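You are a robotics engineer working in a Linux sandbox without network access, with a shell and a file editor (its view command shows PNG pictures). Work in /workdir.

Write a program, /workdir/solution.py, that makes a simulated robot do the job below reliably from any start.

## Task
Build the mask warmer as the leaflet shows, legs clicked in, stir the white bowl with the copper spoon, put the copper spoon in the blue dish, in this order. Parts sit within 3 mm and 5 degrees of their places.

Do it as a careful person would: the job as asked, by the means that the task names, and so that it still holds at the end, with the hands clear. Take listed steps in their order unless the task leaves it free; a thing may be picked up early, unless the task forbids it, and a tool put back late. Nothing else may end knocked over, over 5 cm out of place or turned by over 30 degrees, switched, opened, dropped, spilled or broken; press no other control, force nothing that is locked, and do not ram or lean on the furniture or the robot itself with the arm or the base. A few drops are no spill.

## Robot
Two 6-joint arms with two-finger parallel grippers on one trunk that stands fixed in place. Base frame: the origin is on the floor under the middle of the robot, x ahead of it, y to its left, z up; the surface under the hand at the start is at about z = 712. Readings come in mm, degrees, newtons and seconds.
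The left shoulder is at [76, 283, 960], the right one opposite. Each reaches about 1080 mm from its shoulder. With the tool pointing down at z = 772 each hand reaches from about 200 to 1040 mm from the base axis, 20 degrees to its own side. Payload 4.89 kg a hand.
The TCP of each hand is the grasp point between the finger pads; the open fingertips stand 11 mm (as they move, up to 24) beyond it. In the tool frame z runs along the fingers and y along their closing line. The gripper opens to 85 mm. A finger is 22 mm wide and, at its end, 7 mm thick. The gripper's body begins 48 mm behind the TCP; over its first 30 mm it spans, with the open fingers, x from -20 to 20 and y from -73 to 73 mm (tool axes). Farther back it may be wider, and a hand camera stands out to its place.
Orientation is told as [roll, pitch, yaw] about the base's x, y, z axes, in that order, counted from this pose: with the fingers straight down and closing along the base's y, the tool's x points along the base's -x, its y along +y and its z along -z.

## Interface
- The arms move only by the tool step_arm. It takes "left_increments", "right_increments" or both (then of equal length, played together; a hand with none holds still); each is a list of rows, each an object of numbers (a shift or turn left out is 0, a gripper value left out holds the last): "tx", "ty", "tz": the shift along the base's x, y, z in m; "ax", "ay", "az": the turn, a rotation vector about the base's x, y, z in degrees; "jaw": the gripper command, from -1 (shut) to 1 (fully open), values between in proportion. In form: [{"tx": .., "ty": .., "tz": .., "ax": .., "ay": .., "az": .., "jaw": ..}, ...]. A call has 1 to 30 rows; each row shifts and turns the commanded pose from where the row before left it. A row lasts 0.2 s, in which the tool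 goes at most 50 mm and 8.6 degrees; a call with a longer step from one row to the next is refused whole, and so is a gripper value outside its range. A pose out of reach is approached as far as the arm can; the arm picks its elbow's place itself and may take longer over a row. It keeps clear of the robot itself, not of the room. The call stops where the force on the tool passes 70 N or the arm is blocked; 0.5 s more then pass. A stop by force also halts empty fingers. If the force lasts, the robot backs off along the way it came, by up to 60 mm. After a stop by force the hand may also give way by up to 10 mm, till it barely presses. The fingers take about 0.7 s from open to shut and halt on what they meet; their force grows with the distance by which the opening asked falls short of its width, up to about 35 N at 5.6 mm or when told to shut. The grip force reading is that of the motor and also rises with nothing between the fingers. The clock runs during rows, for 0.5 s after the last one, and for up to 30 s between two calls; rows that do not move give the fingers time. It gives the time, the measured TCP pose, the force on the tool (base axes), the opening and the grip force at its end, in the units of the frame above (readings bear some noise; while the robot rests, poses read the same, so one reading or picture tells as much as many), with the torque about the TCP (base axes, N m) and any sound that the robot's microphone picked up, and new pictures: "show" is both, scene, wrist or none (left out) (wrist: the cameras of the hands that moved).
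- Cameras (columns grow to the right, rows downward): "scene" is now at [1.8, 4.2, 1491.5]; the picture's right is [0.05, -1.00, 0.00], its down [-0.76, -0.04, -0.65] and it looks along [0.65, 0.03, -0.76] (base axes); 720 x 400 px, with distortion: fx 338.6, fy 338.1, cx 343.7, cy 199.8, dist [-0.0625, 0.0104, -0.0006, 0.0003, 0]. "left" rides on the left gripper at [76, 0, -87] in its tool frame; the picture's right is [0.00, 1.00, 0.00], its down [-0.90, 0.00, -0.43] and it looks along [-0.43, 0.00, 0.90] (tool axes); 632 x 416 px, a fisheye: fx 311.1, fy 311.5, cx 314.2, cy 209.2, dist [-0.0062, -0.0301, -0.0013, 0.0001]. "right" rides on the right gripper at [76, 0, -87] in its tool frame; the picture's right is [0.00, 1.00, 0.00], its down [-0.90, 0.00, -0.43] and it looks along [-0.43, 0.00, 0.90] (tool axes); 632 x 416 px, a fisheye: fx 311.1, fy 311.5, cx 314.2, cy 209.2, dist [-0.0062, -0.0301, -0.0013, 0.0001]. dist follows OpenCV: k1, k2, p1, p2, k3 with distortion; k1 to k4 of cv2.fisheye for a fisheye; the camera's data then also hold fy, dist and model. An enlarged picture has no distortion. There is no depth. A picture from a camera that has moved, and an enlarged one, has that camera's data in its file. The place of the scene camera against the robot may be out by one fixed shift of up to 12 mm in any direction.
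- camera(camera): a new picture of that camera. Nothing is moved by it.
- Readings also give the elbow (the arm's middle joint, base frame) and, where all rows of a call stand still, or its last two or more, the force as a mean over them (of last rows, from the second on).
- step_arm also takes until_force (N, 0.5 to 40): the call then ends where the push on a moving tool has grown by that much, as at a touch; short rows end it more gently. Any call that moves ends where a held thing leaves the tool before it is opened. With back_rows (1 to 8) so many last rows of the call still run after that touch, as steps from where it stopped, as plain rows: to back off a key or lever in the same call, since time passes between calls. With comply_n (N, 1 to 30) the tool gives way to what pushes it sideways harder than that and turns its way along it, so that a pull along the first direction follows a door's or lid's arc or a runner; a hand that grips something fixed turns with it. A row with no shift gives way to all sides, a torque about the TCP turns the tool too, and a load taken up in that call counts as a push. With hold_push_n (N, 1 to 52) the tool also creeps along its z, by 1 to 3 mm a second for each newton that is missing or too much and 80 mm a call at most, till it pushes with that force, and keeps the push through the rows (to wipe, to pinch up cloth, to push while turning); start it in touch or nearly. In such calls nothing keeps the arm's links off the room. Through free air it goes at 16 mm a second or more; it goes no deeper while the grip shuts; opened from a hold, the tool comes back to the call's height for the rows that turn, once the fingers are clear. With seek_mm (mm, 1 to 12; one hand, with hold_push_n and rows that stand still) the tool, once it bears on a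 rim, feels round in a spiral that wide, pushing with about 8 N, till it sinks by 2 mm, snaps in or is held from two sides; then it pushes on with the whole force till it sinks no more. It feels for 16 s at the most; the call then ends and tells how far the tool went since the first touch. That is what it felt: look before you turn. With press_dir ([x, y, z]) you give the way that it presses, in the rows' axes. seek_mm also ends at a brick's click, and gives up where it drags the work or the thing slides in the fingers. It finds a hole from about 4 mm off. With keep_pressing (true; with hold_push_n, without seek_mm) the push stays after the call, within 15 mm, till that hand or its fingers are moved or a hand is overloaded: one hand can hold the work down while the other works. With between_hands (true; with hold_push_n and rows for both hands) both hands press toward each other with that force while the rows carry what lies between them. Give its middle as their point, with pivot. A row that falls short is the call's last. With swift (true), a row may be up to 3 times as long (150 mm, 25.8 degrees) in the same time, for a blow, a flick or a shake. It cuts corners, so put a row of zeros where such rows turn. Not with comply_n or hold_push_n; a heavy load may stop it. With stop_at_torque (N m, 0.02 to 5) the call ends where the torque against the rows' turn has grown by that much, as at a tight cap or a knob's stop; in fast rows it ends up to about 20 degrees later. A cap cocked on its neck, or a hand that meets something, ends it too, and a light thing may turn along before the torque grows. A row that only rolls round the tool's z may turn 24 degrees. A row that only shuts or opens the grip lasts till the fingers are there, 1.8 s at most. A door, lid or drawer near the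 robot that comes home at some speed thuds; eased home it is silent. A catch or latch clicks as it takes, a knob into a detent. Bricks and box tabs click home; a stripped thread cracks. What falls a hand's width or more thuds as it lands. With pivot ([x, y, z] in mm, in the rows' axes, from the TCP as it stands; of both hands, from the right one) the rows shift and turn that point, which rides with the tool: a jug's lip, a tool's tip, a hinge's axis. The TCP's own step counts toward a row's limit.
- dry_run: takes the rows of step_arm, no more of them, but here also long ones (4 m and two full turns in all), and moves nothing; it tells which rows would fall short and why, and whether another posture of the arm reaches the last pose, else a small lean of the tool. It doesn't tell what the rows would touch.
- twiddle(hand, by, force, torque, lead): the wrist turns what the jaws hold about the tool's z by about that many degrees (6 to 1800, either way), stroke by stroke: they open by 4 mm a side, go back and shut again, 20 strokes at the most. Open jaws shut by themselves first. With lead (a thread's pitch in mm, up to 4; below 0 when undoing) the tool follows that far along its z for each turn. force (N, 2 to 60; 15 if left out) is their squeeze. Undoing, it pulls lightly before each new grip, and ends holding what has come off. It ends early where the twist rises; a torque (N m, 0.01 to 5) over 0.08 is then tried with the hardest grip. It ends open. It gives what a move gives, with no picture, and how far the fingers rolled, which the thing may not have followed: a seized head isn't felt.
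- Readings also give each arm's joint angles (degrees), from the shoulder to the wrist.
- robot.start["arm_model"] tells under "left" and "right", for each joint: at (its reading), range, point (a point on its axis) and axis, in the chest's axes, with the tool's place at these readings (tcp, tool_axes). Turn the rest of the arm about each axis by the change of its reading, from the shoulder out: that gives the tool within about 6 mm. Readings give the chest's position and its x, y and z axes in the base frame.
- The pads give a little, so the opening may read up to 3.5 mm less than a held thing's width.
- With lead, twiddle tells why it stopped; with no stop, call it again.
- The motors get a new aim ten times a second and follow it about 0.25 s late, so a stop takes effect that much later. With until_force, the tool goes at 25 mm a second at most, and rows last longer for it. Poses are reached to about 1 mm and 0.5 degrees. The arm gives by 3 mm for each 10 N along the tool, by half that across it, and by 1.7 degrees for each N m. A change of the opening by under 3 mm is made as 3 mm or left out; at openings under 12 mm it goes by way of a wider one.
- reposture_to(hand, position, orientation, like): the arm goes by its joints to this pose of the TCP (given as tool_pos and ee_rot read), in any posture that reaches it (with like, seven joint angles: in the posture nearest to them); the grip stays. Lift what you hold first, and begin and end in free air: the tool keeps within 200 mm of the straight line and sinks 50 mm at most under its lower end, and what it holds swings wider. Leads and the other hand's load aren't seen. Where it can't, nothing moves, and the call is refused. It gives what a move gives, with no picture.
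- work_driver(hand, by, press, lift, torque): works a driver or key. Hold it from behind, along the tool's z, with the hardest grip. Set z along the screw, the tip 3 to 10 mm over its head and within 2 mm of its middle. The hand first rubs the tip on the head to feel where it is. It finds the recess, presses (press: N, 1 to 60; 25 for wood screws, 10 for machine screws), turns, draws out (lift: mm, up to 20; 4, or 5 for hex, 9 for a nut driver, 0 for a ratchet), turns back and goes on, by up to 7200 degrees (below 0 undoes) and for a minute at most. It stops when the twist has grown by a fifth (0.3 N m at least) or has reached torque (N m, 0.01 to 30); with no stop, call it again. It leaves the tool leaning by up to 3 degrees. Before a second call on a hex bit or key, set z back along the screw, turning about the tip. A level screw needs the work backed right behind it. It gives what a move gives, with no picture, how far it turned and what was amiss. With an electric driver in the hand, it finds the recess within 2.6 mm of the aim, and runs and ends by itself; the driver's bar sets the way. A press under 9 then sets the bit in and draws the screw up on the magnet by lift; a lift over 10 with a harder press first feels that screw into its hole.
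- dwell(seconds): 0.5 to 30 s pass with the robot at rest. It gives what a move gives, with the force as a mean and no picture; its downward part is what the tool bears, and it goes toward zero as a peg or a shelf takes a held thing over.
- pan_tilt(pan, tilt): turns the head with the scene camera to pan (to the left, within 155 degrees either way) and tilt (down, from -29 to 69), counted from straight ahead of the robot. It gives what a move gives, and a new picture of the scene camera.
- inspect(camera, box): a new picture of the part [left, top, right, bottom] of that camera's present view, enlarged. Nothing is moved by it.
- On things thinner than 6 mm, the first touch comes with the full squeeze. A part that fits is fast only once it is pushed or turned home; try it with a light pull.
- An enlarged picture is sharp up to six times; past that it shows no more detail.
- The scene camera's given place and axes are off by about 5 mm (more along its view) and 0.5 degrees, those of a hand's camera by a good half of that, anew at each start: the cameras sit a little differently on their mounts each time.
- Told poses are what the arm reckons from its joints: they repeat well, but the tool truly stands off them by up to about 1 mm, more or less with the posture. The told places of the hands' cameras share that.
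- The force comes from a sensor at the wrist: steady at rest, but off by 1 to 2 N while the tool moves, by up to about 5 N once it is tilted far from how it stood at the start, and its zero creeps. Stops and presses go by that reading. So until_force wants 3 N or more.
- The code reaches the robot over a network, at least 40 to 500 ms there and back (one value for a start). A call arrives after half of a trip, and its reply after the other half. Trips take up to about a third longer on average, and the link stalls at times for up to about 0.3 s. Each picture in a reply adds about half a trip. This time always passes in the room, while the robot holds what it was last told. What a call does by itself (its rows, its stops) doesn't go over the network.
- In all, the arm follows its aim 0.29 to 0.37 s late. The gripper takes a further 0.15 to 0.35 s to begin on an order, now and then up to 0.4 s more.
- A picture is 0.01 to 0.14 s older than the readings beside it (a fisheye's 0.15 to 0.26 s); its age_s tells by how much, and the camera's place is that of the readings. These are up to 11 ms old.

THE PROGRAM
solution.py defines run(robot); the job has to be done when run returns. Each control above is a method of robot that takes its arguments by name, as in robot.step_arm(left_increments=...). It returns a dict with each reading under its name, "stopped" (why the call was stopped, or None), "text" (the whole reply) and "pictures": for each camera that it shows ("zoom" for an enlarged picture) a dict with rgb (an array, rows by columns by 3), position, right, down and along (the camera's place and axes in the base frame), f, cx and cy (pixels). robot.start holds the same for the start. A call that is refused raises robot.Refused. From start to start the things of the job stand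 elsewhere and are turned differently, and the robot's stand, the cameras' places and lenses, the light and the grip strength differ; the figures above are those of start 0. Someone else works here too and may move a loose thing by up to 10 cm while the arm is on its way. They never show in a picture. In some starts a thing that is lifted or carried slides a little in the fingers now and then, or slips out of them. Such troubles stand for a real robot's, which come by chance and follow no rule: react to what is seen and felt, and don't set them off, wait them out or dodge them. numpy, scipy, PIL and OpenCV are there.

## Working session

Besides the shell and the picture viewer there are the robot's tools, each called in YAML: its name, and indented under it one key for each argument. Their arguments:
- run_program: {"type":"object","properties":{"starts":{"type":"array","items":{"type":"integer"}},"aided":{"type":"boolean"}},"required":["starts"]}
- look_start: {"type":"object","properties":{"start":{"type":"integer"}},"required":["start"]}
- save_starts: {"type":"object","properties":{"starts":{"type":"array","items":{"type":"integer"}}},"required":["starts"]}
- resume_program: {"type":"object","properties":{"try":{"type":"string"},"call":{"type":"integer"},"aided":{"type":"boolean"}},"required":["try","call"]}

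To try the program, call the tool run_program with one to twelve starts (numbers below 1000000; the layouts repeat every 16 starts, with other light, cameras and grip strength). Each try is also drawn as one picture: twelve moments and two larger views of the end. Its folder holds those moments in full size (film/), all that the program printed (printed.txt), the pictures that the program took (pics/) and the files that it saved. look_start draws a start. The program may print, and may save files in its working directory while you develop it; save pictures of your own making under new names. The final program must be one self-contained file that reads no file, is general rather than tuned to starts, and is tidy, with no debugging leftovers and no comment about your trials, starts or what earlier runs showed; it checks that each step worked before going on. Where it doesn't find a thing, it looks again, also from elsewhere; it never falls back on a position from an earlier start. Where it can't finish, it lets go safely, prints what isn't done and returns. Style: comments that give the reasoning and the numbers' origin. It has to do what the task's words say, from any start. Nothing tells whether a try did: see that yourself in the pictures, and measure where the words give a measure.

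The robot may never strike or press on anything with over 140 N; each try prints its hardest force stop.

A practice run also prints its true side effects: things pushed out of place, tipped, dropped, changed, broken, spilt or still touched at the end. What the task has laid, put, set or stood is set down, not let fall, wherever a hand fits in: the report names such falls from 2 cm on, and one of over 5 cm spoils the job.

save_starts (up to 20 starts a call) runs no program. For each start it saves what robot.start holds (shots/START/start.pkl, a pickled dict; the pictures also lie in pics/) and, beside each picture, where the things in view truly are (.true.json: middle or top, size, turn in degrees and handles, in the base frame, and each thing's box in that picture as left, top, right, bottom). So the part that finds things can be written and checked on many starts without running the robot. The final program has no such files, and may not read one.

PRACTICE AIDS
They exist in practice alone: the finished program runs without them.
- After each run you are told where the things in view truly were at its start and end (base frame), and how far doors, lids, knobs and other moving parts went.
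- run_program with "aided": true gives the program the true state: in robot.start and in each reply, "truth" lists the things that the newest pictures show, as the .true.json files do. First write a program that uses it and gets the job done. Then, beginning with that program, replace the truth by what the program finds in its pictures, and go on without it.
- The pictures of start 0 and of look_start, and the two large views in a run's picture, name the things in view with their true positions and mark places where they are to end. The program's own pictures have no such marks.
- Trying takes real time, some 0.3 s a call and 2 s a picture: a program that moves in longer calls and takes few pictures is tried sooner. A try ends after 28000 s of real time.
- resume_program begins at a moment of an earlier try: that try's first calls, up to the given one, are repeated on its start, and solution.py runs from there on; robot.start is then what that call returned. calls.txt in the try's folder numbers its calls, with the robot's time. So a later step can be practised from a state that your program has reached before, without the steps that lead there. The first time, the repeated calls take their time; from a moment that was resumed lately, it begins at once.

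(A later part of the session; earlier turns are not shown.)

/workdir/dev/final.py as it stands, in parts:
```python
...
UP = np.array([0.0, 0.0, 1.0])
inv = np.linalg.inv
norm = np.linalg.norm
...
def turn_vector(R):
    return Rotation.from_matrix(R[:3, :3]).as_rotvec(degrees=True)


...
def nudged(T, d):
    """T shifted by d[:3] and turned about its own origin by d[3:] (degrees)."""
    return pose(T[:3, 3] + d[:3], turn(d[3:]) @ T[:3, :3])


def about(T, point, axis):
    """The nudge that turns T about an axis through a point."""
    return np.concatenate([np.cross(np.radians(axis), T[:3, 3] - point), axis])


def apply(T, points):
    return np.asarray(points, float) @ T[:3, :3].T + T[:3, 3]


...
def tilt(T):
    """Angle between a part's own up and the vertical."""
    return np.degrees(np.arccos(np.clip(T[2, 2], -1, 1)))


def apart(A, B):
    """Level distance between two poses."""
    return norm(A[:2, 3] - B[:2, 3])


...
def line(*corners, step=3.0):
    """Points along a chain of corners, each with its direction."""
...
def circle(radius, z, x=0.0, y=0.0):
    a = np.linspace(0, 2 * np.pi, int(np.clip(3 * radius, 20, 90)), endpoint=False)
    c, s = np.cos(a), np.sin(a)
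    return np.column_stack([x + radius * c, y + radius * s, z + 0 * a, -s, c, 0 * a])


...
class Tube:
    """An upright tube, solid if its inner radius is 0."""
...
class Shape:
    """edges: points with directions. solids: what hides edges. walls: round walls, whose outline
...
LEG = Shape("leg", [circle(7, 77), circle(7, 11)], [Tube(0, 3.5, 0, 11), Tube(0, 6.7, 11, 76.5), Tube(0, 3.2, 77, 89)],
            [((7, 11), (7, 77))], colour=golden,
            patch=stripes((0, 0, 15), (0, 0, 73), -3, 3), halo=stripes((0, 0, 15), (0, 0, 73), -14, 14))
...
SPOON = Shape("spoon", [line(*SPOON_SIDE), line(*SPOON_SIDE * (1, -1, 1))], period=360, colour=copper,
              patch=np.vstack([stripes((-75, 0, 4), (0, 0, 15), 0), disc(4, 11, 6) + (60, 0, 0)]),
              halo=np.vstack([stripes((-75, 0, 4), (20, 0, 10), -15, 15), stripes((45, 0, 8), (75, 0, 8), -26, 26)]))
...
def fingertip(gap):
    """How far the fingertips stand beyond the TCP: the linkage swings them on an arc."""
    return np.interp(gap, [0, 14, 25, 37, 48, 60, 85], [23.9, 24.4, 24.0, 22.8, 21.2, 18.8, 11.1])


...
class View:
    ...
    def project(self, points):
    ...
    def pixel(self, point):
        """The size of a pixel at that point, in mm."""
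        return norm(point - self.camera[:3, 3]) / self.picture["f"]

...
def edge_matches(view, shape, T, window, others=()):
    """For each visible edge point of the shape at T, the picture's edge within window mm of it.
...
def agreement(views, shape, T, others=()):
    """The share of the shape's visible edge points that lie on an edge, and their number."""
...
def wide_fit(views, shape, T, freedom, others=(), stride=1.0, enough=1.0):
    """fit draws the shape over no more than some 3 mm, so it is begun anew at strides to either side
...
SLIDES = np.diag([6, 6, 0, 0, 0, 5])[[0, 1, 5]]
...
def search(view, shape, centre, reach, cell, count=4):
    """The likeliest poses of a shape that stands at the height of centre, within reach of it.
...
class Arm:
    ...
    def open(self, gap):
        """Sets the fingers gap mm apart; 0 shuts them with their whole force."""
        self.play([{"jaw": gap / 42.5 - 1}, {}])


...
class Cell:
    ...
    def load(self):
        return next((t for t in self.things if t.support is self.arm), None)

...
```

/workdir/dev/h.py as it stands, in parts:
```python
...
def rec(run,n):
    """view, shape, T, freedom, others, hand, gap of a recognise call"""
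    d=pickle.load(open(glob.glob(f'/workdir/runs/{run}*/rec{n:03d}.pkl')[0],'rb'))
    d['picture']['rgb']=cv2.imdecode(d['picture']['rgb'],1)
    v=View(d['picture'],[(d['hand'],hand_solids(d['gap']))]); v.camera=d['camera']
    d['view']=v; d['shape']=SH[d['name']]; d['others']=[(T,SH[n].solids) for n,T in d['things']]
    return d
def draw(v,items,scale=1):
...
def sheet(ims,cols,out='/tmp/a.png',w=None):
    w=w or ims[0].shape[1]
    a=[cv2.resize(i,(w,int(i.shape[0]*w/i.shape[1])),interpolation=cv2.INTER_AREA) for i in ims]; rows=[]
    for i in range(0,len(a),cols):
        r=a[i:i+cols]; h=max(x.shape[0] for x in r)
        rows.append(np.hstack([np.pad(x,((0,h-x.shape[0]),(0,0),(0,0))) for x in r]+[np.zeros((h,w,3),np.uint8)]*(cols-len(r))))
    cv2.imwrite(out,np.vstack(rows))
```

View /workdir/runs/039_start45/film.png

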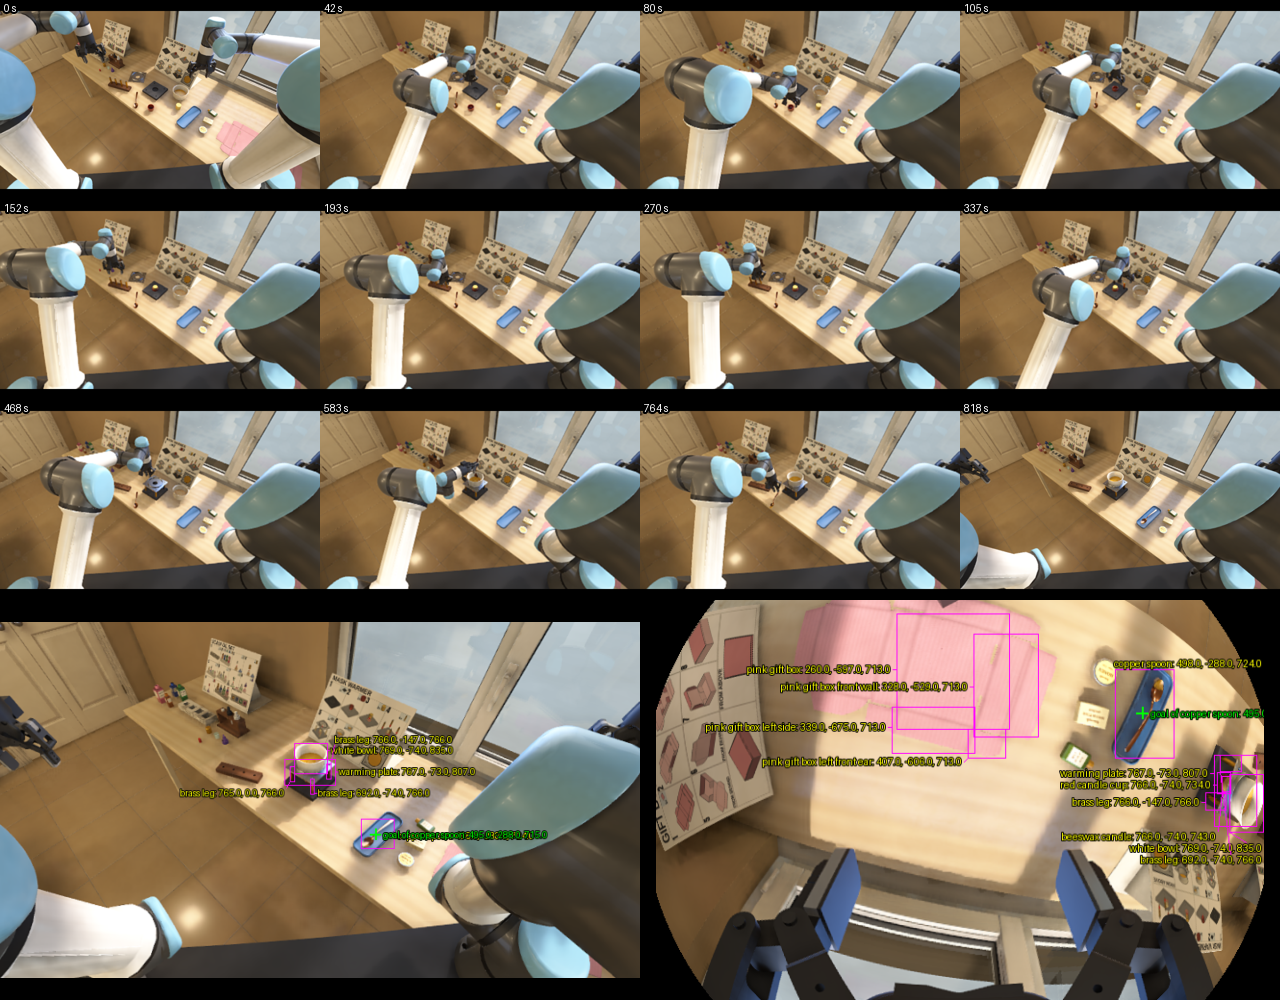

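```bash
cd /workdir/runs; for d in 038_* 039_*; do echo "$d $(grep -h "plan ('spoon\|pick ('spoon" $d/log.txt | head -1 | sed 's/array//g;s/np.float64//g;s/  */ /g'| cut -c12-130)"; grep -h "in hand spoon\|specks" $d/log.txt | sed 's/in hand spoon//; s/  */ /g' | tr '\n' ';' | cut -c1-330; echo; done
```

```text
038_start41  plan ('spoon', 'pick', ([-41., 506., -74.]), 'lean', 25, 'place', ([-56., 767., 17.]))
 [-0.2 -1. 4.8] [ 0.6 -2.6 -0.1] w 12.1; [ 0.1 0.4 -1.2] [-0.5 1.1 0. ] w 12.1; [ 1. 1. -0.5] [-2. -0.1 0.1] w 12.1; specks [0.273, 0.0]; [ 1.7 -1.7 -1.4] [-5.5 0.6 -1.1] w 11.6; [-0.1 -0.3 0.4] [0. 0.1 0.3] w 11.6;

038_start42  plan ('spoon', 'pick', ([-42., 576., 83.]), 'lean', 24, 'place', ([-57., 595., 15.]))
 [ 0.1 -0.4 0.8] [-0.2 0.1 -0.4] w 12.1; [ 1.3 -2.1 -2.8] [ 1.5 -0.1 -0.3] w 12.1; [-0.2 -0.2 -0.3] [-1.3 -0.7 0.5] w 12.1; specks [0.27, 0.0]; [1.3 1.6 0.1] [-2. 0.2 -0.4] w 12.1;

038_start43  plan ('spoon', 'pick', ([-23., 579., 59.]), 'lean', 6, 'place', ([-45., 728., 2.]))
 [-0.2 -0.2 2.9] [4.4 1.3 1.1] w 12.2; [ 0.5 0.5 -0.7] [-3. -1.4 -0. ] w 12.2; [-0.1 0.1 -0.7] [-0. -0.2 0.1] w 12.2; specks [0.266, 0.0]; [ 0.2 -0.3 -4.7] [-1.2 -3.1 -1. ] w 12.2; [-0.7 0. 4.9] [ 0.5 3.3 -0.3] w 12.2; [-0.1 -0.1 -0.8] [ 0.3 -1.1 -0. ] w 12.2;

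038_start44 

038_start45  plan ('spoon', 'pick', ([ -15., 750., -169.]), 'lean', 26, 'place', ([-45., 569., -5.]))
 [ 0.2 0.4 -1.2] [ 2.1 0.9 -1.1] w 12.0; [-0.4 0.1 2.4] [-0.2 1.8 2.8] w 12.0; [-0.4 -0.5 -0.1] [ 2.6 -0.1 -0.8] w 12.0; specks [0.272, 0.0]; [0.3 0.4 0.1] [-2. 0.3 0.6] w 12.0; [0.4 0.5 1.8] [-1.7 2.2 -0.7] w 12.4; [ 0.6 0.5 -0.5] [-1.8 0.2 1. ] w 12.4; [1.2 1.3 2.4] [-2.6 2.8 -0. ] w 12.4; [-0.1 -0.1 -0.4] [-0.3 -0.4 -0. ] w 1

038_start46  plan ('spoon', 'pick', ([-31., 604., 76.]), 'lean', 24, 'place', ([-45., 572., 4.]))
 [-0.3 0.5 1.2] [-0.8 -0.5 -0.3] w 11.5; [-1.3 -0.9 -1.8] [3.1 0.5 1. ] w 11.5; [-0.3 -0.5 -0.4] [ 2.8 0.3 -2.3] w 11.5; specks [0.258, 0.0]; [-0.3 0.5 3.5] [0.1 2.5 0.6] w 11.5;

038_start47  plan ('spoon', 'pick', ([ -8., 554., 54.]), 'lean', 18, 'place', ([-50., 750., -4.]))
 [ 0.7 -0.1 0.9] [1. 1.8 0.8] w 12.0; [0.8 0.6 0.4] [-3. -1.2 -1.7] w 12.0; [-0.6 0.5 0.2] [-0.8 -0.7 -0. ] w 12.0; specks [0.265, 0.0]; [0.1 0.1 0.5] [-0.5 0.9 -0.1] w 12.0;

038_start49  plan ('spoon', 'pick', ([-21., 544., 63.]), 'lean', 25, 'place', ([-39., 521., -1.]))
 [-0.7 -1.7 -0.2] [ 0.9 -1. -1.1] w 12.0; [-0.8 0.1 2.2] [-0.3 1.1 -0.5] w 12.0; [-0.4 -0.5 0. ] [1.1 0.4 0. ] w 12.0; specks [0.26, 0.0]; [0.3 1.1 0.9] [-2.4 0.8 1.8] w 12.0;

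038_start50  plan ('spoon', 'pick', ([-21., 487., 59.]), 'lean', 24, 'place', ([-61., 551., 20.]))

038_start51  plan ('spoon', 'pick', ([-29., 582., 63.]), 'lean', 24, 'place', ([-48., 580., 12.]))
 [ 0.3 -1. 1.6] [ 3.3 1.1 -2. ] w 12.0; [-1.6 -0.1 -0.1] [-1. -1. 0.7] w 12.0; [-0. -0.2 -0.1] [ 0.8 -0.1 -0.6] w 12.0; specks [0.27, 0.0]; [-0.2 0.1 -0.1] [ 0.3 0.3 -0.1] w 12.0;

038_start52  plan ('spoon', 'pick', ([ -1., 520., 61.]), 'lean', 18, 'place', ([-44., 768., 2.]))
 [0.6 1. 1.9] [-1.9 1.6 -0.4] w 12.1; [ 1.2 -0.6 -0.6] [ 0.6 0.1 -0.2] w 12.1; [ 0.7 1.4 -0.4] [-3.8 -0.9 0.3] w 11.5; specks [0.266, 0.0]; [0.1 0.4 1.5] [1.5 0.4 0. ] w 11.5; [1.4 0.6 2.4] [-4.3 0.5 -0.7] w 11.5; [1.2 0.2 3.5] [-3.7 -2.2 -1.1] w 11.5; [ 0.7 -0.3 2.7] [-0.2 -1.8 -0. ] w 11.5; [ 1.4 -0.2 0.8] [-0.7 -0.7 -0.2] w 1

038_start54  plan ('spoon', 'pick', ([ -33., 486., -107.]), 'lean', 18, 'place', ([-53., 758., 10.]))
 [-0.6 0.5 1. ] [ 0.1 0.9 -0.5] w 12.0; [-0.1 -0.9 -0.6] [ 4.5 -0.2 2.3] w 12.0; [0.7 0.3 0. ] [-3.2 -0.7 -0.3] w 12.0; specks [0.258, 0.0]; [-0.1 0.2 0.8] [ 0.6 0.2 -0.1] w 12.0; [-0.3 -0.7 1.8] [-0.1 0.1 0.6] w 12.0; [-0.1 0.2 0.2] [0.2 0.1 0.1] w 12.0;

039_start36  pick ('spoon', '(611.2,159.5,711.8 y-119.6 t0.0)', ([ -1., 520., 60.]), [[0.31, -0.0, -0.95], [-55.66, 0.0, 26.54]], '
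 [-0.2 0.2 0.7] [-1.4 2.1 0.1] w 11.9; [-0.3 -0.2 0.6] [-0.4 0.1 -0.4] w 11.9; [0.4 1.3 0.2] [-2.2 -0.3 0.5] w 11.9; specks [0.257, 0.0]; [0.1 0.4 1.6] [3.7 0.7 0.9] w 11.9; [-0.2 -0.3 -0.3] [ 1.4 -0.1 0.1] w 11.9; [-0.1 -0.2 -1.5] [ 5.8 -1.4 2.6] w 11.9; [-0.3 -0. 0.2] [0.9 0.1 0.3] w 11.9;

039_start44 

039_start45  pick ('spoon', '(684.3,77.9,711.9 y175.9 t0.0)', ([-15., 637., 11.]), [[0.0, 0.09, -1.0], [-50.0, -1.6, 25.63]], 'camx
 [0.2 0.3 0.4] [-0.9 -0.9 0.2] w 12.0; [-0.6 0.2 7.1] [-0.8 5.3 1.4] w 12.0; [0. 0.8 0.3] [-5.9 0.1 0.3] w 12.0; specks [0.272, 0.251]; [-1.3 0.3 11.8] [ 1.8 11.9 2.1] w 2.0; specks [0.272, 0.251, 0.245]; [ 0.3 -0.3 1.7] [ 2.1 1.6 -0.4] w 12.4; [-0.8 0.3 6.3] [-2. 2.9 -0.2] w 12.4; [ 0. -0. 0.8] [-0.4 0.6 0. ] w 12.4;

039_start50 
```

```bash
cd /workdir/dev; python - <<'EOF'
import json,glob
d=json.load(open(glob.glob('/workdir/shots/0/pics/*scene*.true.json')[0]))
for t in (d if isinstance(d,list) else d.get('things',d)):
    if 'spoon' in str(t) or 'leg' in str(t)[:30]: print(t)
EOF
cat > ba.py <<'EOF'
exec(open('h.py').read())
import re
def recs(pat,runs='03[4-9]'):
    out=[]
    for d in sorted(glob.glob(f'/workdir/runs/{runs}_*')):
        try: L=open(d+'/log.txt').read().split('\n')
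        except: continue
        ns=[(int(m.group(1)),l) for l in L for m in [re.search(r'#(\d+) '+pat,l)] if m]
        if ns: out.append((d.split('/')[-1],ns))
    return out
if __name__=='__main__':
    R=recs('(spot|confirm) spoon ok'); print(len(R))
    ims=[]
    for run,ns in R[-14::3]:
        for n,_ in ns[:3]:
            d=rec(run,n); v=d['view']; im=draw(v,[(SPOON,d['F'],d['others'])],2)
            ims.append(im)
    d=rec(R[-3][0],R[-3][1][1][0]); print(R[-3][0]); cv2.imwrite('/tmp/a.png',draw(d['view'],[(SPOON,d['F'])],3)[:,650:1250])
    d=rec(R[-3][0],R[-3][1][0][0]); b=draw(d['view'],[(SPOON,d['F'])],2); print(b.shape); cv2.imwrite('/tmp/b.png',b)
EOF
python ba.py
```

```text
{'name': 'brass leg', 'centre': [901.0, 318.0, 765.0], 'size': [14.0, 14.0, 89.0], 'yaw': -69.0, 'tilt': 0, 'foot_top_z': [721.0, 810.0], 'box': [264, 125, 270, 145]}
{'name': 'brass leg', 'centre': [854.0, 300.0, 765.0], 'size': [14.0, 14.0, 89.0], 'yaw': -69.0, 'tilt': 0, 'foot_top_z': [721.0, 810.0], 'box': [267, 134, 273, 152]}
{'name': 'brass leg', 'centre': [808.0, 282.0, 765.0], 'size': [14.0, 14.0, 89.0], 'yaw': -69.0, 'tilt': 0, 'foot_top_z': [721.0, 810.0], 'box': [270, 143, 276, 163]}
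{'name': 'brass leg', 'centre': [761.0, 264.0, 765.0], 'size': [14.0, 14.0, 89.0], 'yaw': -69.0, 'tilt': 0, 'foot_top_z': [721.0, 810.0], 'box': [272, 153, 281, 173]}
{'name': 'copper spoon', 'centre': [648.0, 102.0, 720.0], 'size': [175.0, 33.0, 16.0], 'yaw': 61.0, 'tilt': 0, 'foot_top_z': [712.0, 728.0], 'box': [301, 191, 350, 217]}
24
038_start54
(832, 1264, 3)
```

View /tmp/a.png

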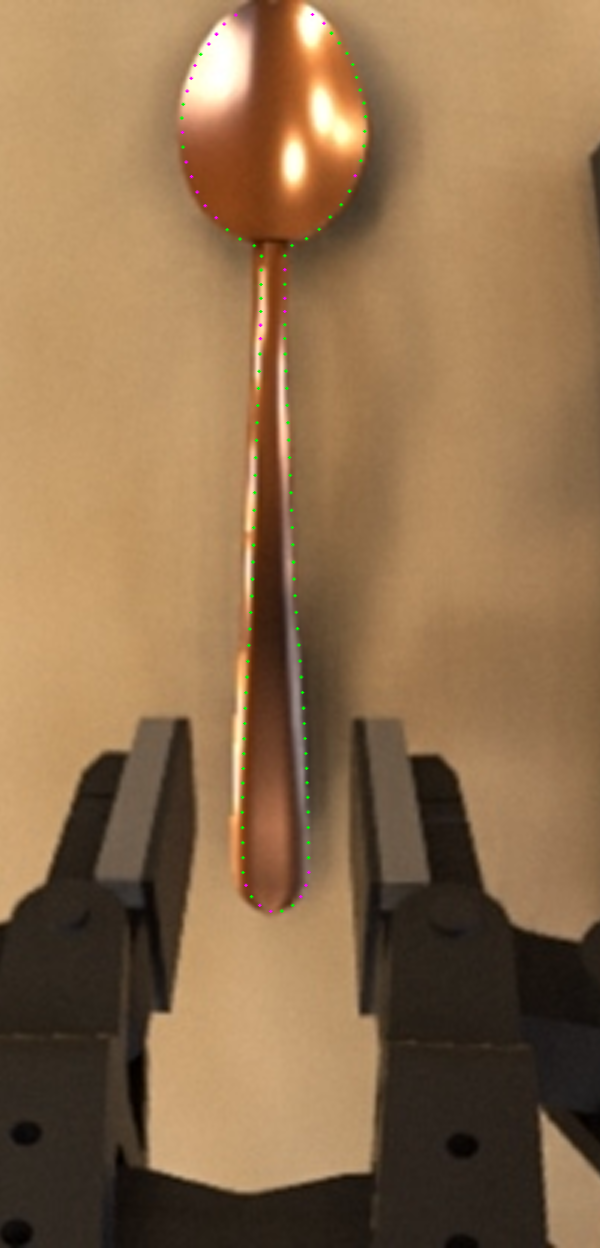

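```bash
cd /workdir/dev; cat > ba2.py <<'EOF'
exec(open('ba.py').read().split("if __name__")[0])
from scipy.sparse import lil_matrix
R=recs('(spot|confirm) spoon ok')
G=[]
for run,ns in R:
    ds=[rec(run,n) for n,_ in ns[:3]]
    if len(ds)==3 and all(tilt(d['F'])<0.1 for d in ds) and apart(ds[0]['F'],ds[2]['F'])<4: G.append([ds,ds[2]['F']])
print(len(G))
S=np.array([(-87.5,0,2),(-86,3.6,2),(-83,5.7,2.2),(-78,6.7,2.7),(-64,6.5,5),(-44,5.5,8),(-24,4.1,11.8),(-4,3.3,15),(16,2.8,14.5),(26,2.8,11),(34.5,2.8,8),(37,7,8),(44,13,8),(53,16.1,8),(62,16.5,8),(73,14,8),(82,8.5,8),(86,4,8),(87.5,0,8)],float)
K=len(S); S0=S.copy()
seg=[(i,(k+.5)/n,s) for s in (1,-1) for i in range(K-1) for n in [max(1,round(norm(S[i+1]-S[i])/3))] for k in range(n)]
I=np.array([a for a,_,_ in seg]); U=np.array([a for _,a,_ in seg])[:,None]; SG=np.array([(1,a,1) for _,_,a in seg])
def rows(S):
    d=(S[I+1]-S[I])*SG; return np.hstack([(S[I]*(1-U)+S[I+1]*U)*SG,d/norm(d,axis=1,keepdims=True)])
for it,win in enumerate((1.5,1.2,1,1,1)):
    r=rows(S); sh=Shape('s',[r],period=360); M=[]
    for g,(ds,T) in enumerate(G):
        for d in ds:
            p,e,n,f=edge_matches(d['view'],sh,T,win,d['others']); idx=KDTree(r[:,:3]).query(p[f])[1]
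            M.append((g,d['view'],idx,e[f],n[f]))
    def res(x):
        Sx=S+x[:3*K].reshape(K,3); rr=rows(Sx)[:,:3]; out=[]
        Ts=[nudged(T,np.array([a,b,0,0,0,c])) for (ds,T),(a,b,c) in zip(G,x[3*K:].reshape(-1,3))]
        for g,v,idx,e,n in M: out.append(((v.project(apply(Ts[g],rr[idx]))-e)*n).sum(1))
        pr=(Sx-S0)*np.array([3,0.5,0.5]); pr[[0,-1],1]*=100; pr[[0,-1,10],0]*=0.2
        return np.concatenate(out+[pr.ravel()*2,[20*(Sx[0,0]+Sx[-1,0])]])
    x=least_squares(res,np.zeros(3*K+3*len(G)),loss='cauchy',f_scale=0.7,max_nfev=6).x
    S=S+x[:3*K].reshape(K,3)
    for gg,(a,b,c) in zip(G,x[3*K:].reshape(-1,3)): gg[1]=nudged(gg[1],np.array([a,b,0,0,0,c]))
    sh=Shape('s',[rows(S)],period=360)
    print(it,np.median(abs(res(x*0)[:-3*K-1])).round(2),np.mean([agreement([d['view']],sh,T,d['others'])[0] for ds,T in G for d in ds]).round(3),np.mean([agreement([d['view']],SPOON,d['F'],d['others'])[0] for ds,T in G for d in ds]).round(3))
print([tuple(np.round(s,1).tolist()) for s in S])
EOF
time python ba2.py
```

```text
17
0 0.51 0.835 0.829
1 0.49 0.845 0.829
2 0.48 0.85 0.829
3 0.47 0.855 0.829
4 0.46 0.854 0.829
[(-87.4, 0.0, 2.5), (-86.0, 2.8, 2.2), (-83.0, 5.8, 2.3), (-78.0, 6.3, 2.8), (-64.0, 5.9, 5.4), (-44.0, 4.8, 9.9), (-24.0, 3.6, 13.1), (-4.0, 2.7, 16.3), (16.0, 1.9, 16.6), (26.0, 2.2, 11.6), (35.3, 2.9, 8.6), (37.6, 8.3, 9.2), (43.3, 13.5, 9.4), (52.2, 16.3, 10.1), (62.0, 16.5, 9.6), (73.0, 14.0, 8.8), (82.0, 8.9, 8.8), (86.0, 4.0, 8.8), (87.4, -0.0, 8.4)]
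real	0m12.955s
user	0m18.597s
sys	0m0.232s
```

```bash
cd /workdir/dev; cat > t13.py <<'EOF'
exec(open('ba.py').read().split("if __name__")[0])
from multiprocessing import Pool
NEW=np.array([(-87.5,0,2.3),(-86,3,2.3),(-83,5.7,2.3),(-78,6.3,2.8),(-64,5.9,5.4),(-44,4.9,9.6),(-24,3.7,13.1),(-4,2.8,16),(16,2.3,16),(26,2.3,11.6),(35.3,2.9,8.6),(37.6,8.3,9.2),(43.3,13.5,9.4),(52.2,16.3,9.8),(62,16.5,9.5),(73,14,9),(82,8.9,8.8),(86,4,8.8),(87.5,0,8.5)])
S2=Shape('spoon',[line(*NEW),line(*NEW*(1,-1,1))],period=360)
R=recs('check_load spoon','03[6-9]')
def free(T,hand,gap,sx,sz,roll,pitch,yaw):
    pads=apply(hand,(0,0,fingertip(gap)-8)); x,y,z=hand[:3,:3].T
    return [(*(s*a),0,0,0) for s,a in ((sx,x),(0.5,y),(sz,UP))]+[about(T,pads,a) for a in (roll*x,pitch*y,yaw*z)]
def one(a):
    run,ns=a; ds=[rec(run,n) for n,_ in ns[:2]]; local=inv(ds[0]['hand'])@ds[0]['T']; out=[]
    for d in ds:
        if d['gap']<10: continue
        T=d['hand']@local; v=[d['view']]; row=[]
        for sh,f,wide in ((SPOON,(.6,2,3,3,1.2),1),(S2,(.6,2,3,3,1.2),1),(S2,(.6,2,3,3,1.2),0),(S2,(.6,1,1,3,1),0),(S2,(.6,1,1,3,1),1)):
            fr=free(T,d['hand'],d['gap'],*f)
            F=wide_fit(v,sh,T,fr,d['others'],1,1 if wide else 0)
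            tip=apply(inv(T)@F,(87.5,0,8))-(87.5,0,8); row.append((*tip,agreement(v,sh,F,d['others'])[0]))
        out.append((run,agreement(v,S2,T,d['others'])[0],row))
    return out
with Pool(4) as p: O=[o for os in p.map(one,R) for o in os]
A=np.array([o[2] for o in O])
for k in range(A.shape[1]): print(k,'mean',A[:,k].mean(0).round(2),'sd',A[:,k].std(0).round(2),'max',abs(A[:,k,:3]).max(0).round(1))
for o in O: print(o[0][1:],round(o[1],2),' | '.join(f'{r[2]:5.1f} {r[3]:.2f}' for r in o[2]))
EOF
time python t13.py
```

```text
0 mean [-0.22 -0.37  0.07  0.83] sd [0.61 1.13 3.33 0.08] max [ 1.7  3.5 12.6]
1 mean [ 0.44  0.04 -2.28  0.85] sd [0.89 1.48 4.08 0.08] max [ 2.3  5.9 19.4]
2 mean [ 0.17 -0.3  -0.8   0.78] sd [0.38 1.   2.09 0.1 ] max [0.8 2.7 6. ]
3 mean [ 0.13 -0.28 -0.52  0.78] sd [0.28 0.9  1.95 0.11] max [0.9 2.4 5.7]
4 mean [ 0.26 -0.48 -2.07  0.85] sd [0.68 1.25 3.96 0.08] max [ 1.8  4.4 19.3]
36_start34 0.69  -0.4 0.87 |  -4.3 0.92 |  -2.8 0.76 |  -2.4 0.74 |  -4.2 0.91
36_start34 0.7  -2.0 0.88 |  -3.3 0.89 |  -3.3 0.89 |  -3.0 0.80 |  -4.5 0.91
36_start35 0.76  -0.2 0.92 |  -1.6 0.92 |  -1.6 0.92 |  -1.6 0.90 |  -1.6 0.94
36_start35 0.51  -1.8 0.78 |  -3.5 0.80 |  -3.6 0.70 |  -3.7 0.70 |  -3.8 0.77
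36_start39 0.72  -1.3 0.82 |  -3.6 0.72 |  -3.6 0.72 |  -1.0 0.76 |  -1.0 0.76
36_start39 0.22  -4.6 0.87 |  -9.4 0.88 |  -2.2 0.78 |  -1.6 0.80 |  -1.8 0.85
38_start41 0.77   0.1 0.82 |  -1.5 0.84 |  -1.5 0.84 |  -1.3 0.85 |  -1.3 0.85
38_start41 0.81   0.5 0.83 |  -5.5 0.96 |  -2.7 0.88 |  -1.9 0.89 |  -1.9 0.89
38_start42 0.85   0.2 0.84 |  -0.9 0.92 |  -0.9 0.87 |  -1.0 0.88 |  -1.0 0.88
38_start42 0.54  -1.1 0.71 | -19.4 0.85 |  -0.8 0.61 |  -0.7 0.65 | -19.3 0.85
38_start43 0.67  -0.1 0.92 |  -2.5 0.89 |  -1.0 0.78 |  -0.0 0.77 |  -0.2 0.86
38_start43 0.71  -0.8 0.81 |  -4.3 0.89 |  -2.5 0.84 |  -1.4 0.85 |  -1.4 0.85
38_start45 0.56   0.0 0.66 |  -1.6 0.65 |  -1.2 0.57 |  -1.3 0.59 |  -1.2 0.63
38_start45 0.33  -0.1 0.60 |  -0.2 0.59 |  -1.1 0.46 |  -1.8 0.41 |  -1.0 0.56
38_start46 0.88   0.0 0.92 |  -0.8 0.91 |  -0.8 0.91 |  -0.8 0.93 |  -0.8 0.93
38_start46 0.53  -2.8 0.86 |  -1.9 0.79 |  -1.9 0.79 |  -1.8 0.73 |  -4.4 0.80
38_start47 0.74   1.0 0.87 |   1.9 0.84 |   2.4 0.80 |   2.9 0.82 |   2.9 0.82
38_start47 0.61  -0.7 0.81 |  -0.5 0.85 |   1.3 0.72 |   1.8 0.73 |  -0.9 0.83
38_start49 0.85   0.1 0.93 |  -0.7 0.89 |  -0.7 0.89 |  -0.8 0.89 |  -0.8 0.89
38_start49 0.7   0.0 0.90 |  -1.9 0.89 |  -1.2 0.85 |  -1.1 0.86 |  -1.4 0.90
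38_start51 0.83   0.4 0.89 |  -1.6 0.93 |  -1.1 0.86 |  -1.1 0.88 |  -1.1 0.88
38_start51 0.48   1.0 0.78 |  -0.8 0.79 |   0.6 0.71 |   0.6 0.74 |  -6.5 0.79
38_start52 0.79   0.0 0.85 |  -2.0 0.91 |  -0.3 0.86 |  -0.8 0.89 |  -0.8 0.89
38_start52 0.65  -1.7 0.76 |  -3.6 0.91 |  -1.5 0.75 |   0.2 0.70 |  -5.6 0.91
38_start54 0.82   0.3 0.78 |  -1.5 0.83 |  -1.5 0.83 |  -1.3 0.84 |  -1.3 0.84
38_start54 0.63  -1.3 0.76 |  -2.2 0.76 |  -2.6 0.72 |  -2.2 0.73 |  -5.2 0.77
39_start36 0.68   8.1 0.84 |   3.1 0.88 |   3.6 0.83 |   3.6 0.79 |   1.2 0.91
39_start36 0.51   3.7 0.82 |   4.4 0.85 |   6.0 0.68 |   5.7 0.70 |   4.2 0.87
39_start45 0.62  -6.9 0.87 |  -0.6 0.91 |   0.9 0.79 |   0.7 0.77 |   0.4 0.90
39_start45 0.55  12.6 0.89 |   1.9 0.93 |   1.6 0.78 |   1.4 0.72 |   1.9 0.91
real	0m55.941s
user	1m50.009s
sys	0m0.156s
```

```bash
cd /workdir/dev; cat > t14.py <<'EOF'
exec(open('ba.py').read().split("if __name__")[0])
L2=Shape("leg",[circle(7,76.5),circle(7,11),circle(1.2,89)[::3]],[Tube(0,3.5,0,11),Tube(0,6.7,11,76.5),Tube(0,3,77,84)],
   [((7,11),(7,76.5)),((3.25,77),(3.25,84)),((3.25,84),(1.2,89))])
ims=[]
for run,n in (('039_start50',21),('039_start50',22),('039_start50',23),('039_start45',21),('039_start45',22),('039_start45',20)):
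    d=rec(run,n); v=d['view']; T=d['T'] if run.endswith('45') else d['F']; k=4
    im=draw(v,[(L2,T,d['others'])],k); c=(v.project(apply(T,(0,0,78)))*k).astype(int); h=int(17/v.pixel(apply(T,(0,0,78)))*k)
    ims.append(im[max(0,c[1]-h):c[1]+h,c[0]-h:c[0]+h])
sheet(ims,3,w=400)
EOF
python t14.py
```

```text
(no output)
```

View /tmp/a.png

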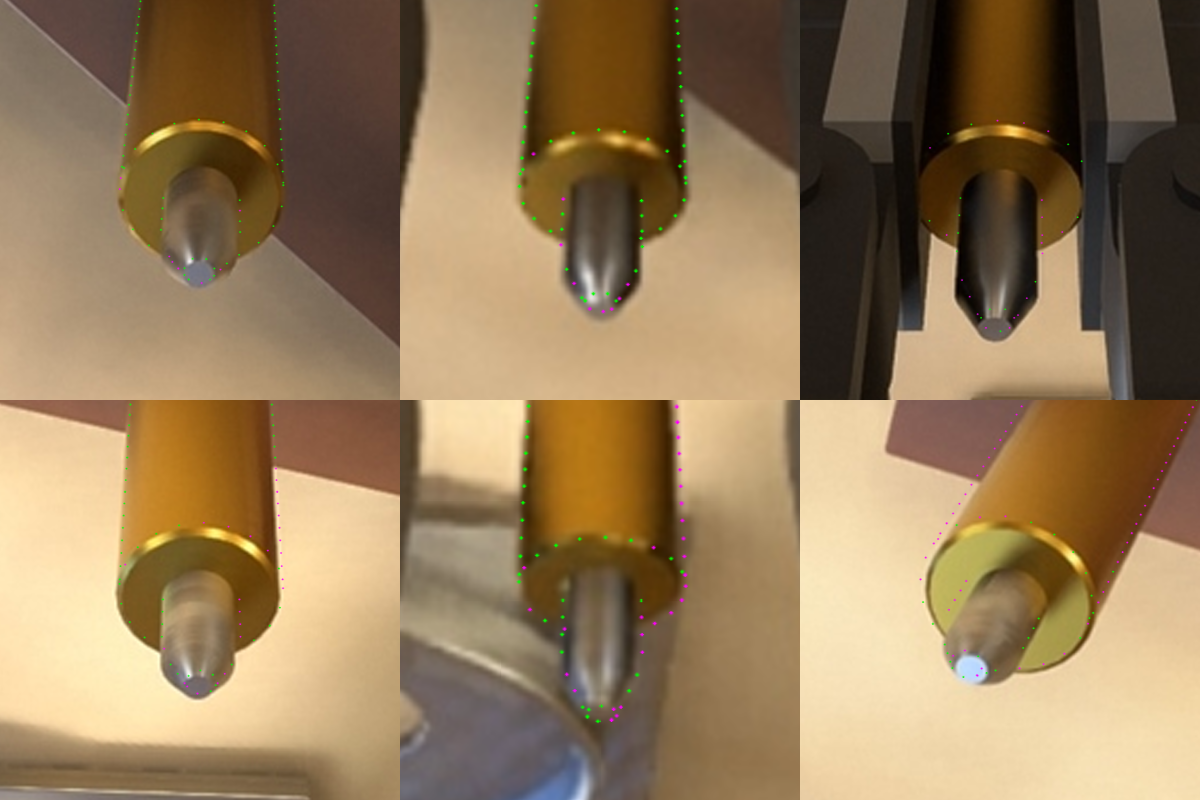

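```bash
cd /workdir/dev; cat > t15.py <<'EOF'
exec(open('ba.py').read().split("if __name__")[0])
from multiprocessing import Pool
def mk(zt,zp,zc,rp,base,foot):
    return Shape("leg",[circle(7,zt),circle(1.2,zp)[::2]]+([circle(rp,zt+.7)] if base else [])+([circle(7,11)] if foot else []),[Tube(0,3.5,0,11),Tube(0,6.7,11,zt),Tube(0,rp-.3,77,zc)],
   [((7,11),(7,zt)),((rp,77),(rp,zc)),((rp,zc),(1.2,zp))])
MS=[LEG,mk(76.5,89.3,85.5,3,0,1),mk(76.5,89.3,85.5,3,1,1),mk(76.5,89.3,85.5,3,1,0),mk(77,89.8,86,3,1,1),mk(76.2,89,85.2,3,1,1)]
R=recs('(confirm|check_load) leg ok','03[89]')
def free(T,hand,gap):
    pads=apply(hand,(0,0,fingertip(gap)-8)); x,y,z=hand[:3,:3].T
    return [(*(s*a),0,0,0) for s,a in ((.6,x),(0.5,y),(2,UP))]+[about(T,pads,a) for a in (.5*x,3*y,.2*z)]
def one(a):
    run,ns=a; out=[]
    for i in range(3,len(ns)):
        if 'check_load' in ns[i][1] and all('confirm' in ns[i-k][1] for k in (1,2,3)):
            ds=[rec(run,ns[i-k][0]) for k in (3,2,1,0)]; row=[]
            for sh in MS:
                T=ds[0]['T']; r=[]
                for d in ds[:3]:
                    F=wide_fit([d['view']],sh,T,SLIDES,d['others'],.3,.8); r+=[(F-T)[:2,3]@ds[2]['hand'][:2,0],agreement([d['view']],sh,F,d['others'])[0]]; T=F
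                d=ds[3]; T=d['T'].copy(); T[:2,3]+=(F-ds[2]['F'])[:2,3]@ds[2]['hand'][:2,0]*ds[2]['hand'][:2,0]
                F=wide_fit([d['view']],sh,T,free(T,d['hand'],d['gap']),d['others'],1,1)
                r+=[(F-T)[:3,3]@d['hand'][:3,0],(F-T)[2,3],turn_vector(F@inv(T))@d['hand'][:3,1],*agreement([d['view']],sh,F,d['others'])]
                row.append(r)
            out.append((run,ns[i][0],row))
    return out
with Pool(4) as p: O=[o for os in p.map(one,R) for o in os]
A=np.array([o[2] for o in O])[:,:,1:]; print(len(A),'ag1 dx2 ag2 dx3 ag3 | dx dz pitch ag n')
for k in range(A.shape[1]): print(k,'med',np.median(A[:,k],0).round(2),'\n  mad',np.percentile(abs(A[:,k]-np.median(A[:,k],0)),90,0).round(2),'\n  min',A[:,k].min(0).round(2),'\n  max',A[:,k].max(0).round(2))
for o in O:
    if o[2][2][-2]<.75 or abs(o[2][2][-4])>2: print(o[0],o[1],np.round(o[2][2][-5:],2))
EOF
time python t15.py
```

```text
62 ag1 dx2 ag2 dx3 ag3 | dx dz pitch ag n
0 med [ 0.98 -0.08  0.95  0.    0.98 -0.08 -0.22  0.1   0.98 45.  ] 
  mad [ 0.07  0.66  0.06  0.69  0.16  0.32  1.98  1.68  0.03 16.  ] 
  min [  0.84  -1.01   0.83  -1.     0.76  -1.32 -12.13  -0.11   0.84  35.  ] 
  max [ 1.    1.84  1.    1.13  1.    0.59  0.87  2.51  1.   69.  ]
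1 med [ 0.98  0.05  0.97 -0.25  0.98  0.2  -0.35  0.42  0.97 68.  ] 
  mad [ 0.06  0.64  0.05  0.41  0.12  0.59  1.41  1.21  0.03 16.  ] 
  min [ 0.81 -1.48  0.86 -1.37  0.77 -0.92 -5.4  -1.33  0.57 57.  ] 
  max [ 1.    1.72  1.    0.28  1.    1.59  2.12  2.2   1.   91.  ]
2 med [ 0.98  0.04  0.98 -0.24  0.99  0.32  0.03  0.25  0.97 79.  ] 
  mad [ 0.05  0.57  0.05  0.41  0.15  0.55  1.73  1.46  0.04 18.  ] 
  min [ 0.82 -0.56  0.84 -1.4   0.76 -0.36 -5.96 -1.59  0.47 69.  ] 
  max [  1.     1.08   1.     0.3    1.     1.45   2.4    1.93   1.   104.  ]
3 med [ 0.98  0.04  0.97 -0.27  0.98 -0.78  0.54 -0.95  0.98 66.  ] 
  mad [ 0.07  0.63  0.06  0.46  0.14  1.11  1.66  1.73  0.03 19.  ] 
  min [ 0.8  -0.6   0.87 -1.78  0.76 -4.36 -1.4  -6.23  0.54 58.  ] 
  max [ 1.    3.24  1.    0.29  1.    0.5   2.58  0.35  1.   91.  ]
4 med [ 0.98  0.04  0.97 -0.1   0.97 -0.23 -0.1  -0.3   0.97 79.  ] 
  mad [ 0.06  0.51  0.06  0.44  0.15  0.61  1.58  1.27  0.04 18.  ] 
  min [ 0.82 -0.46  0.83 -0.67  0.76 -1.04 -3.24 -1.98  0.5  69.  ] 
  max [  1.     0.96   1.     0.46   1.     1.96   2.14   2.63   1.   104.  ]
5 med [ 0.98  0.02  0.98 -0.36  0.97  0.73  0.08  0.48  0.96 79.  ] 
  mad [ 0.04  0.66  0.05  0.47  0.12  0.64  1.88  1.53  0.04 18.  ] 
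  min [ 0.85 -0.66  0.85 -1.66  0.79 -0.06 -6.21 -1.4   0.47 69.  ] 
  max [  1.     1.14   1.     0.2    1.     1.8    2.91   2.31   1.   104.  ]
038_start45 37 [ 1.01  2.23 -1.27  0.97 76.  ]
038_start45 44 [ 1.08  2.4  -1.41  0.97 69.  ]
039_start50 30 [ 1.33 -5.96  1.93  0.47 76.  ]
real	3m3.043s
user	5m57.883s
sys	0m0.346s
```

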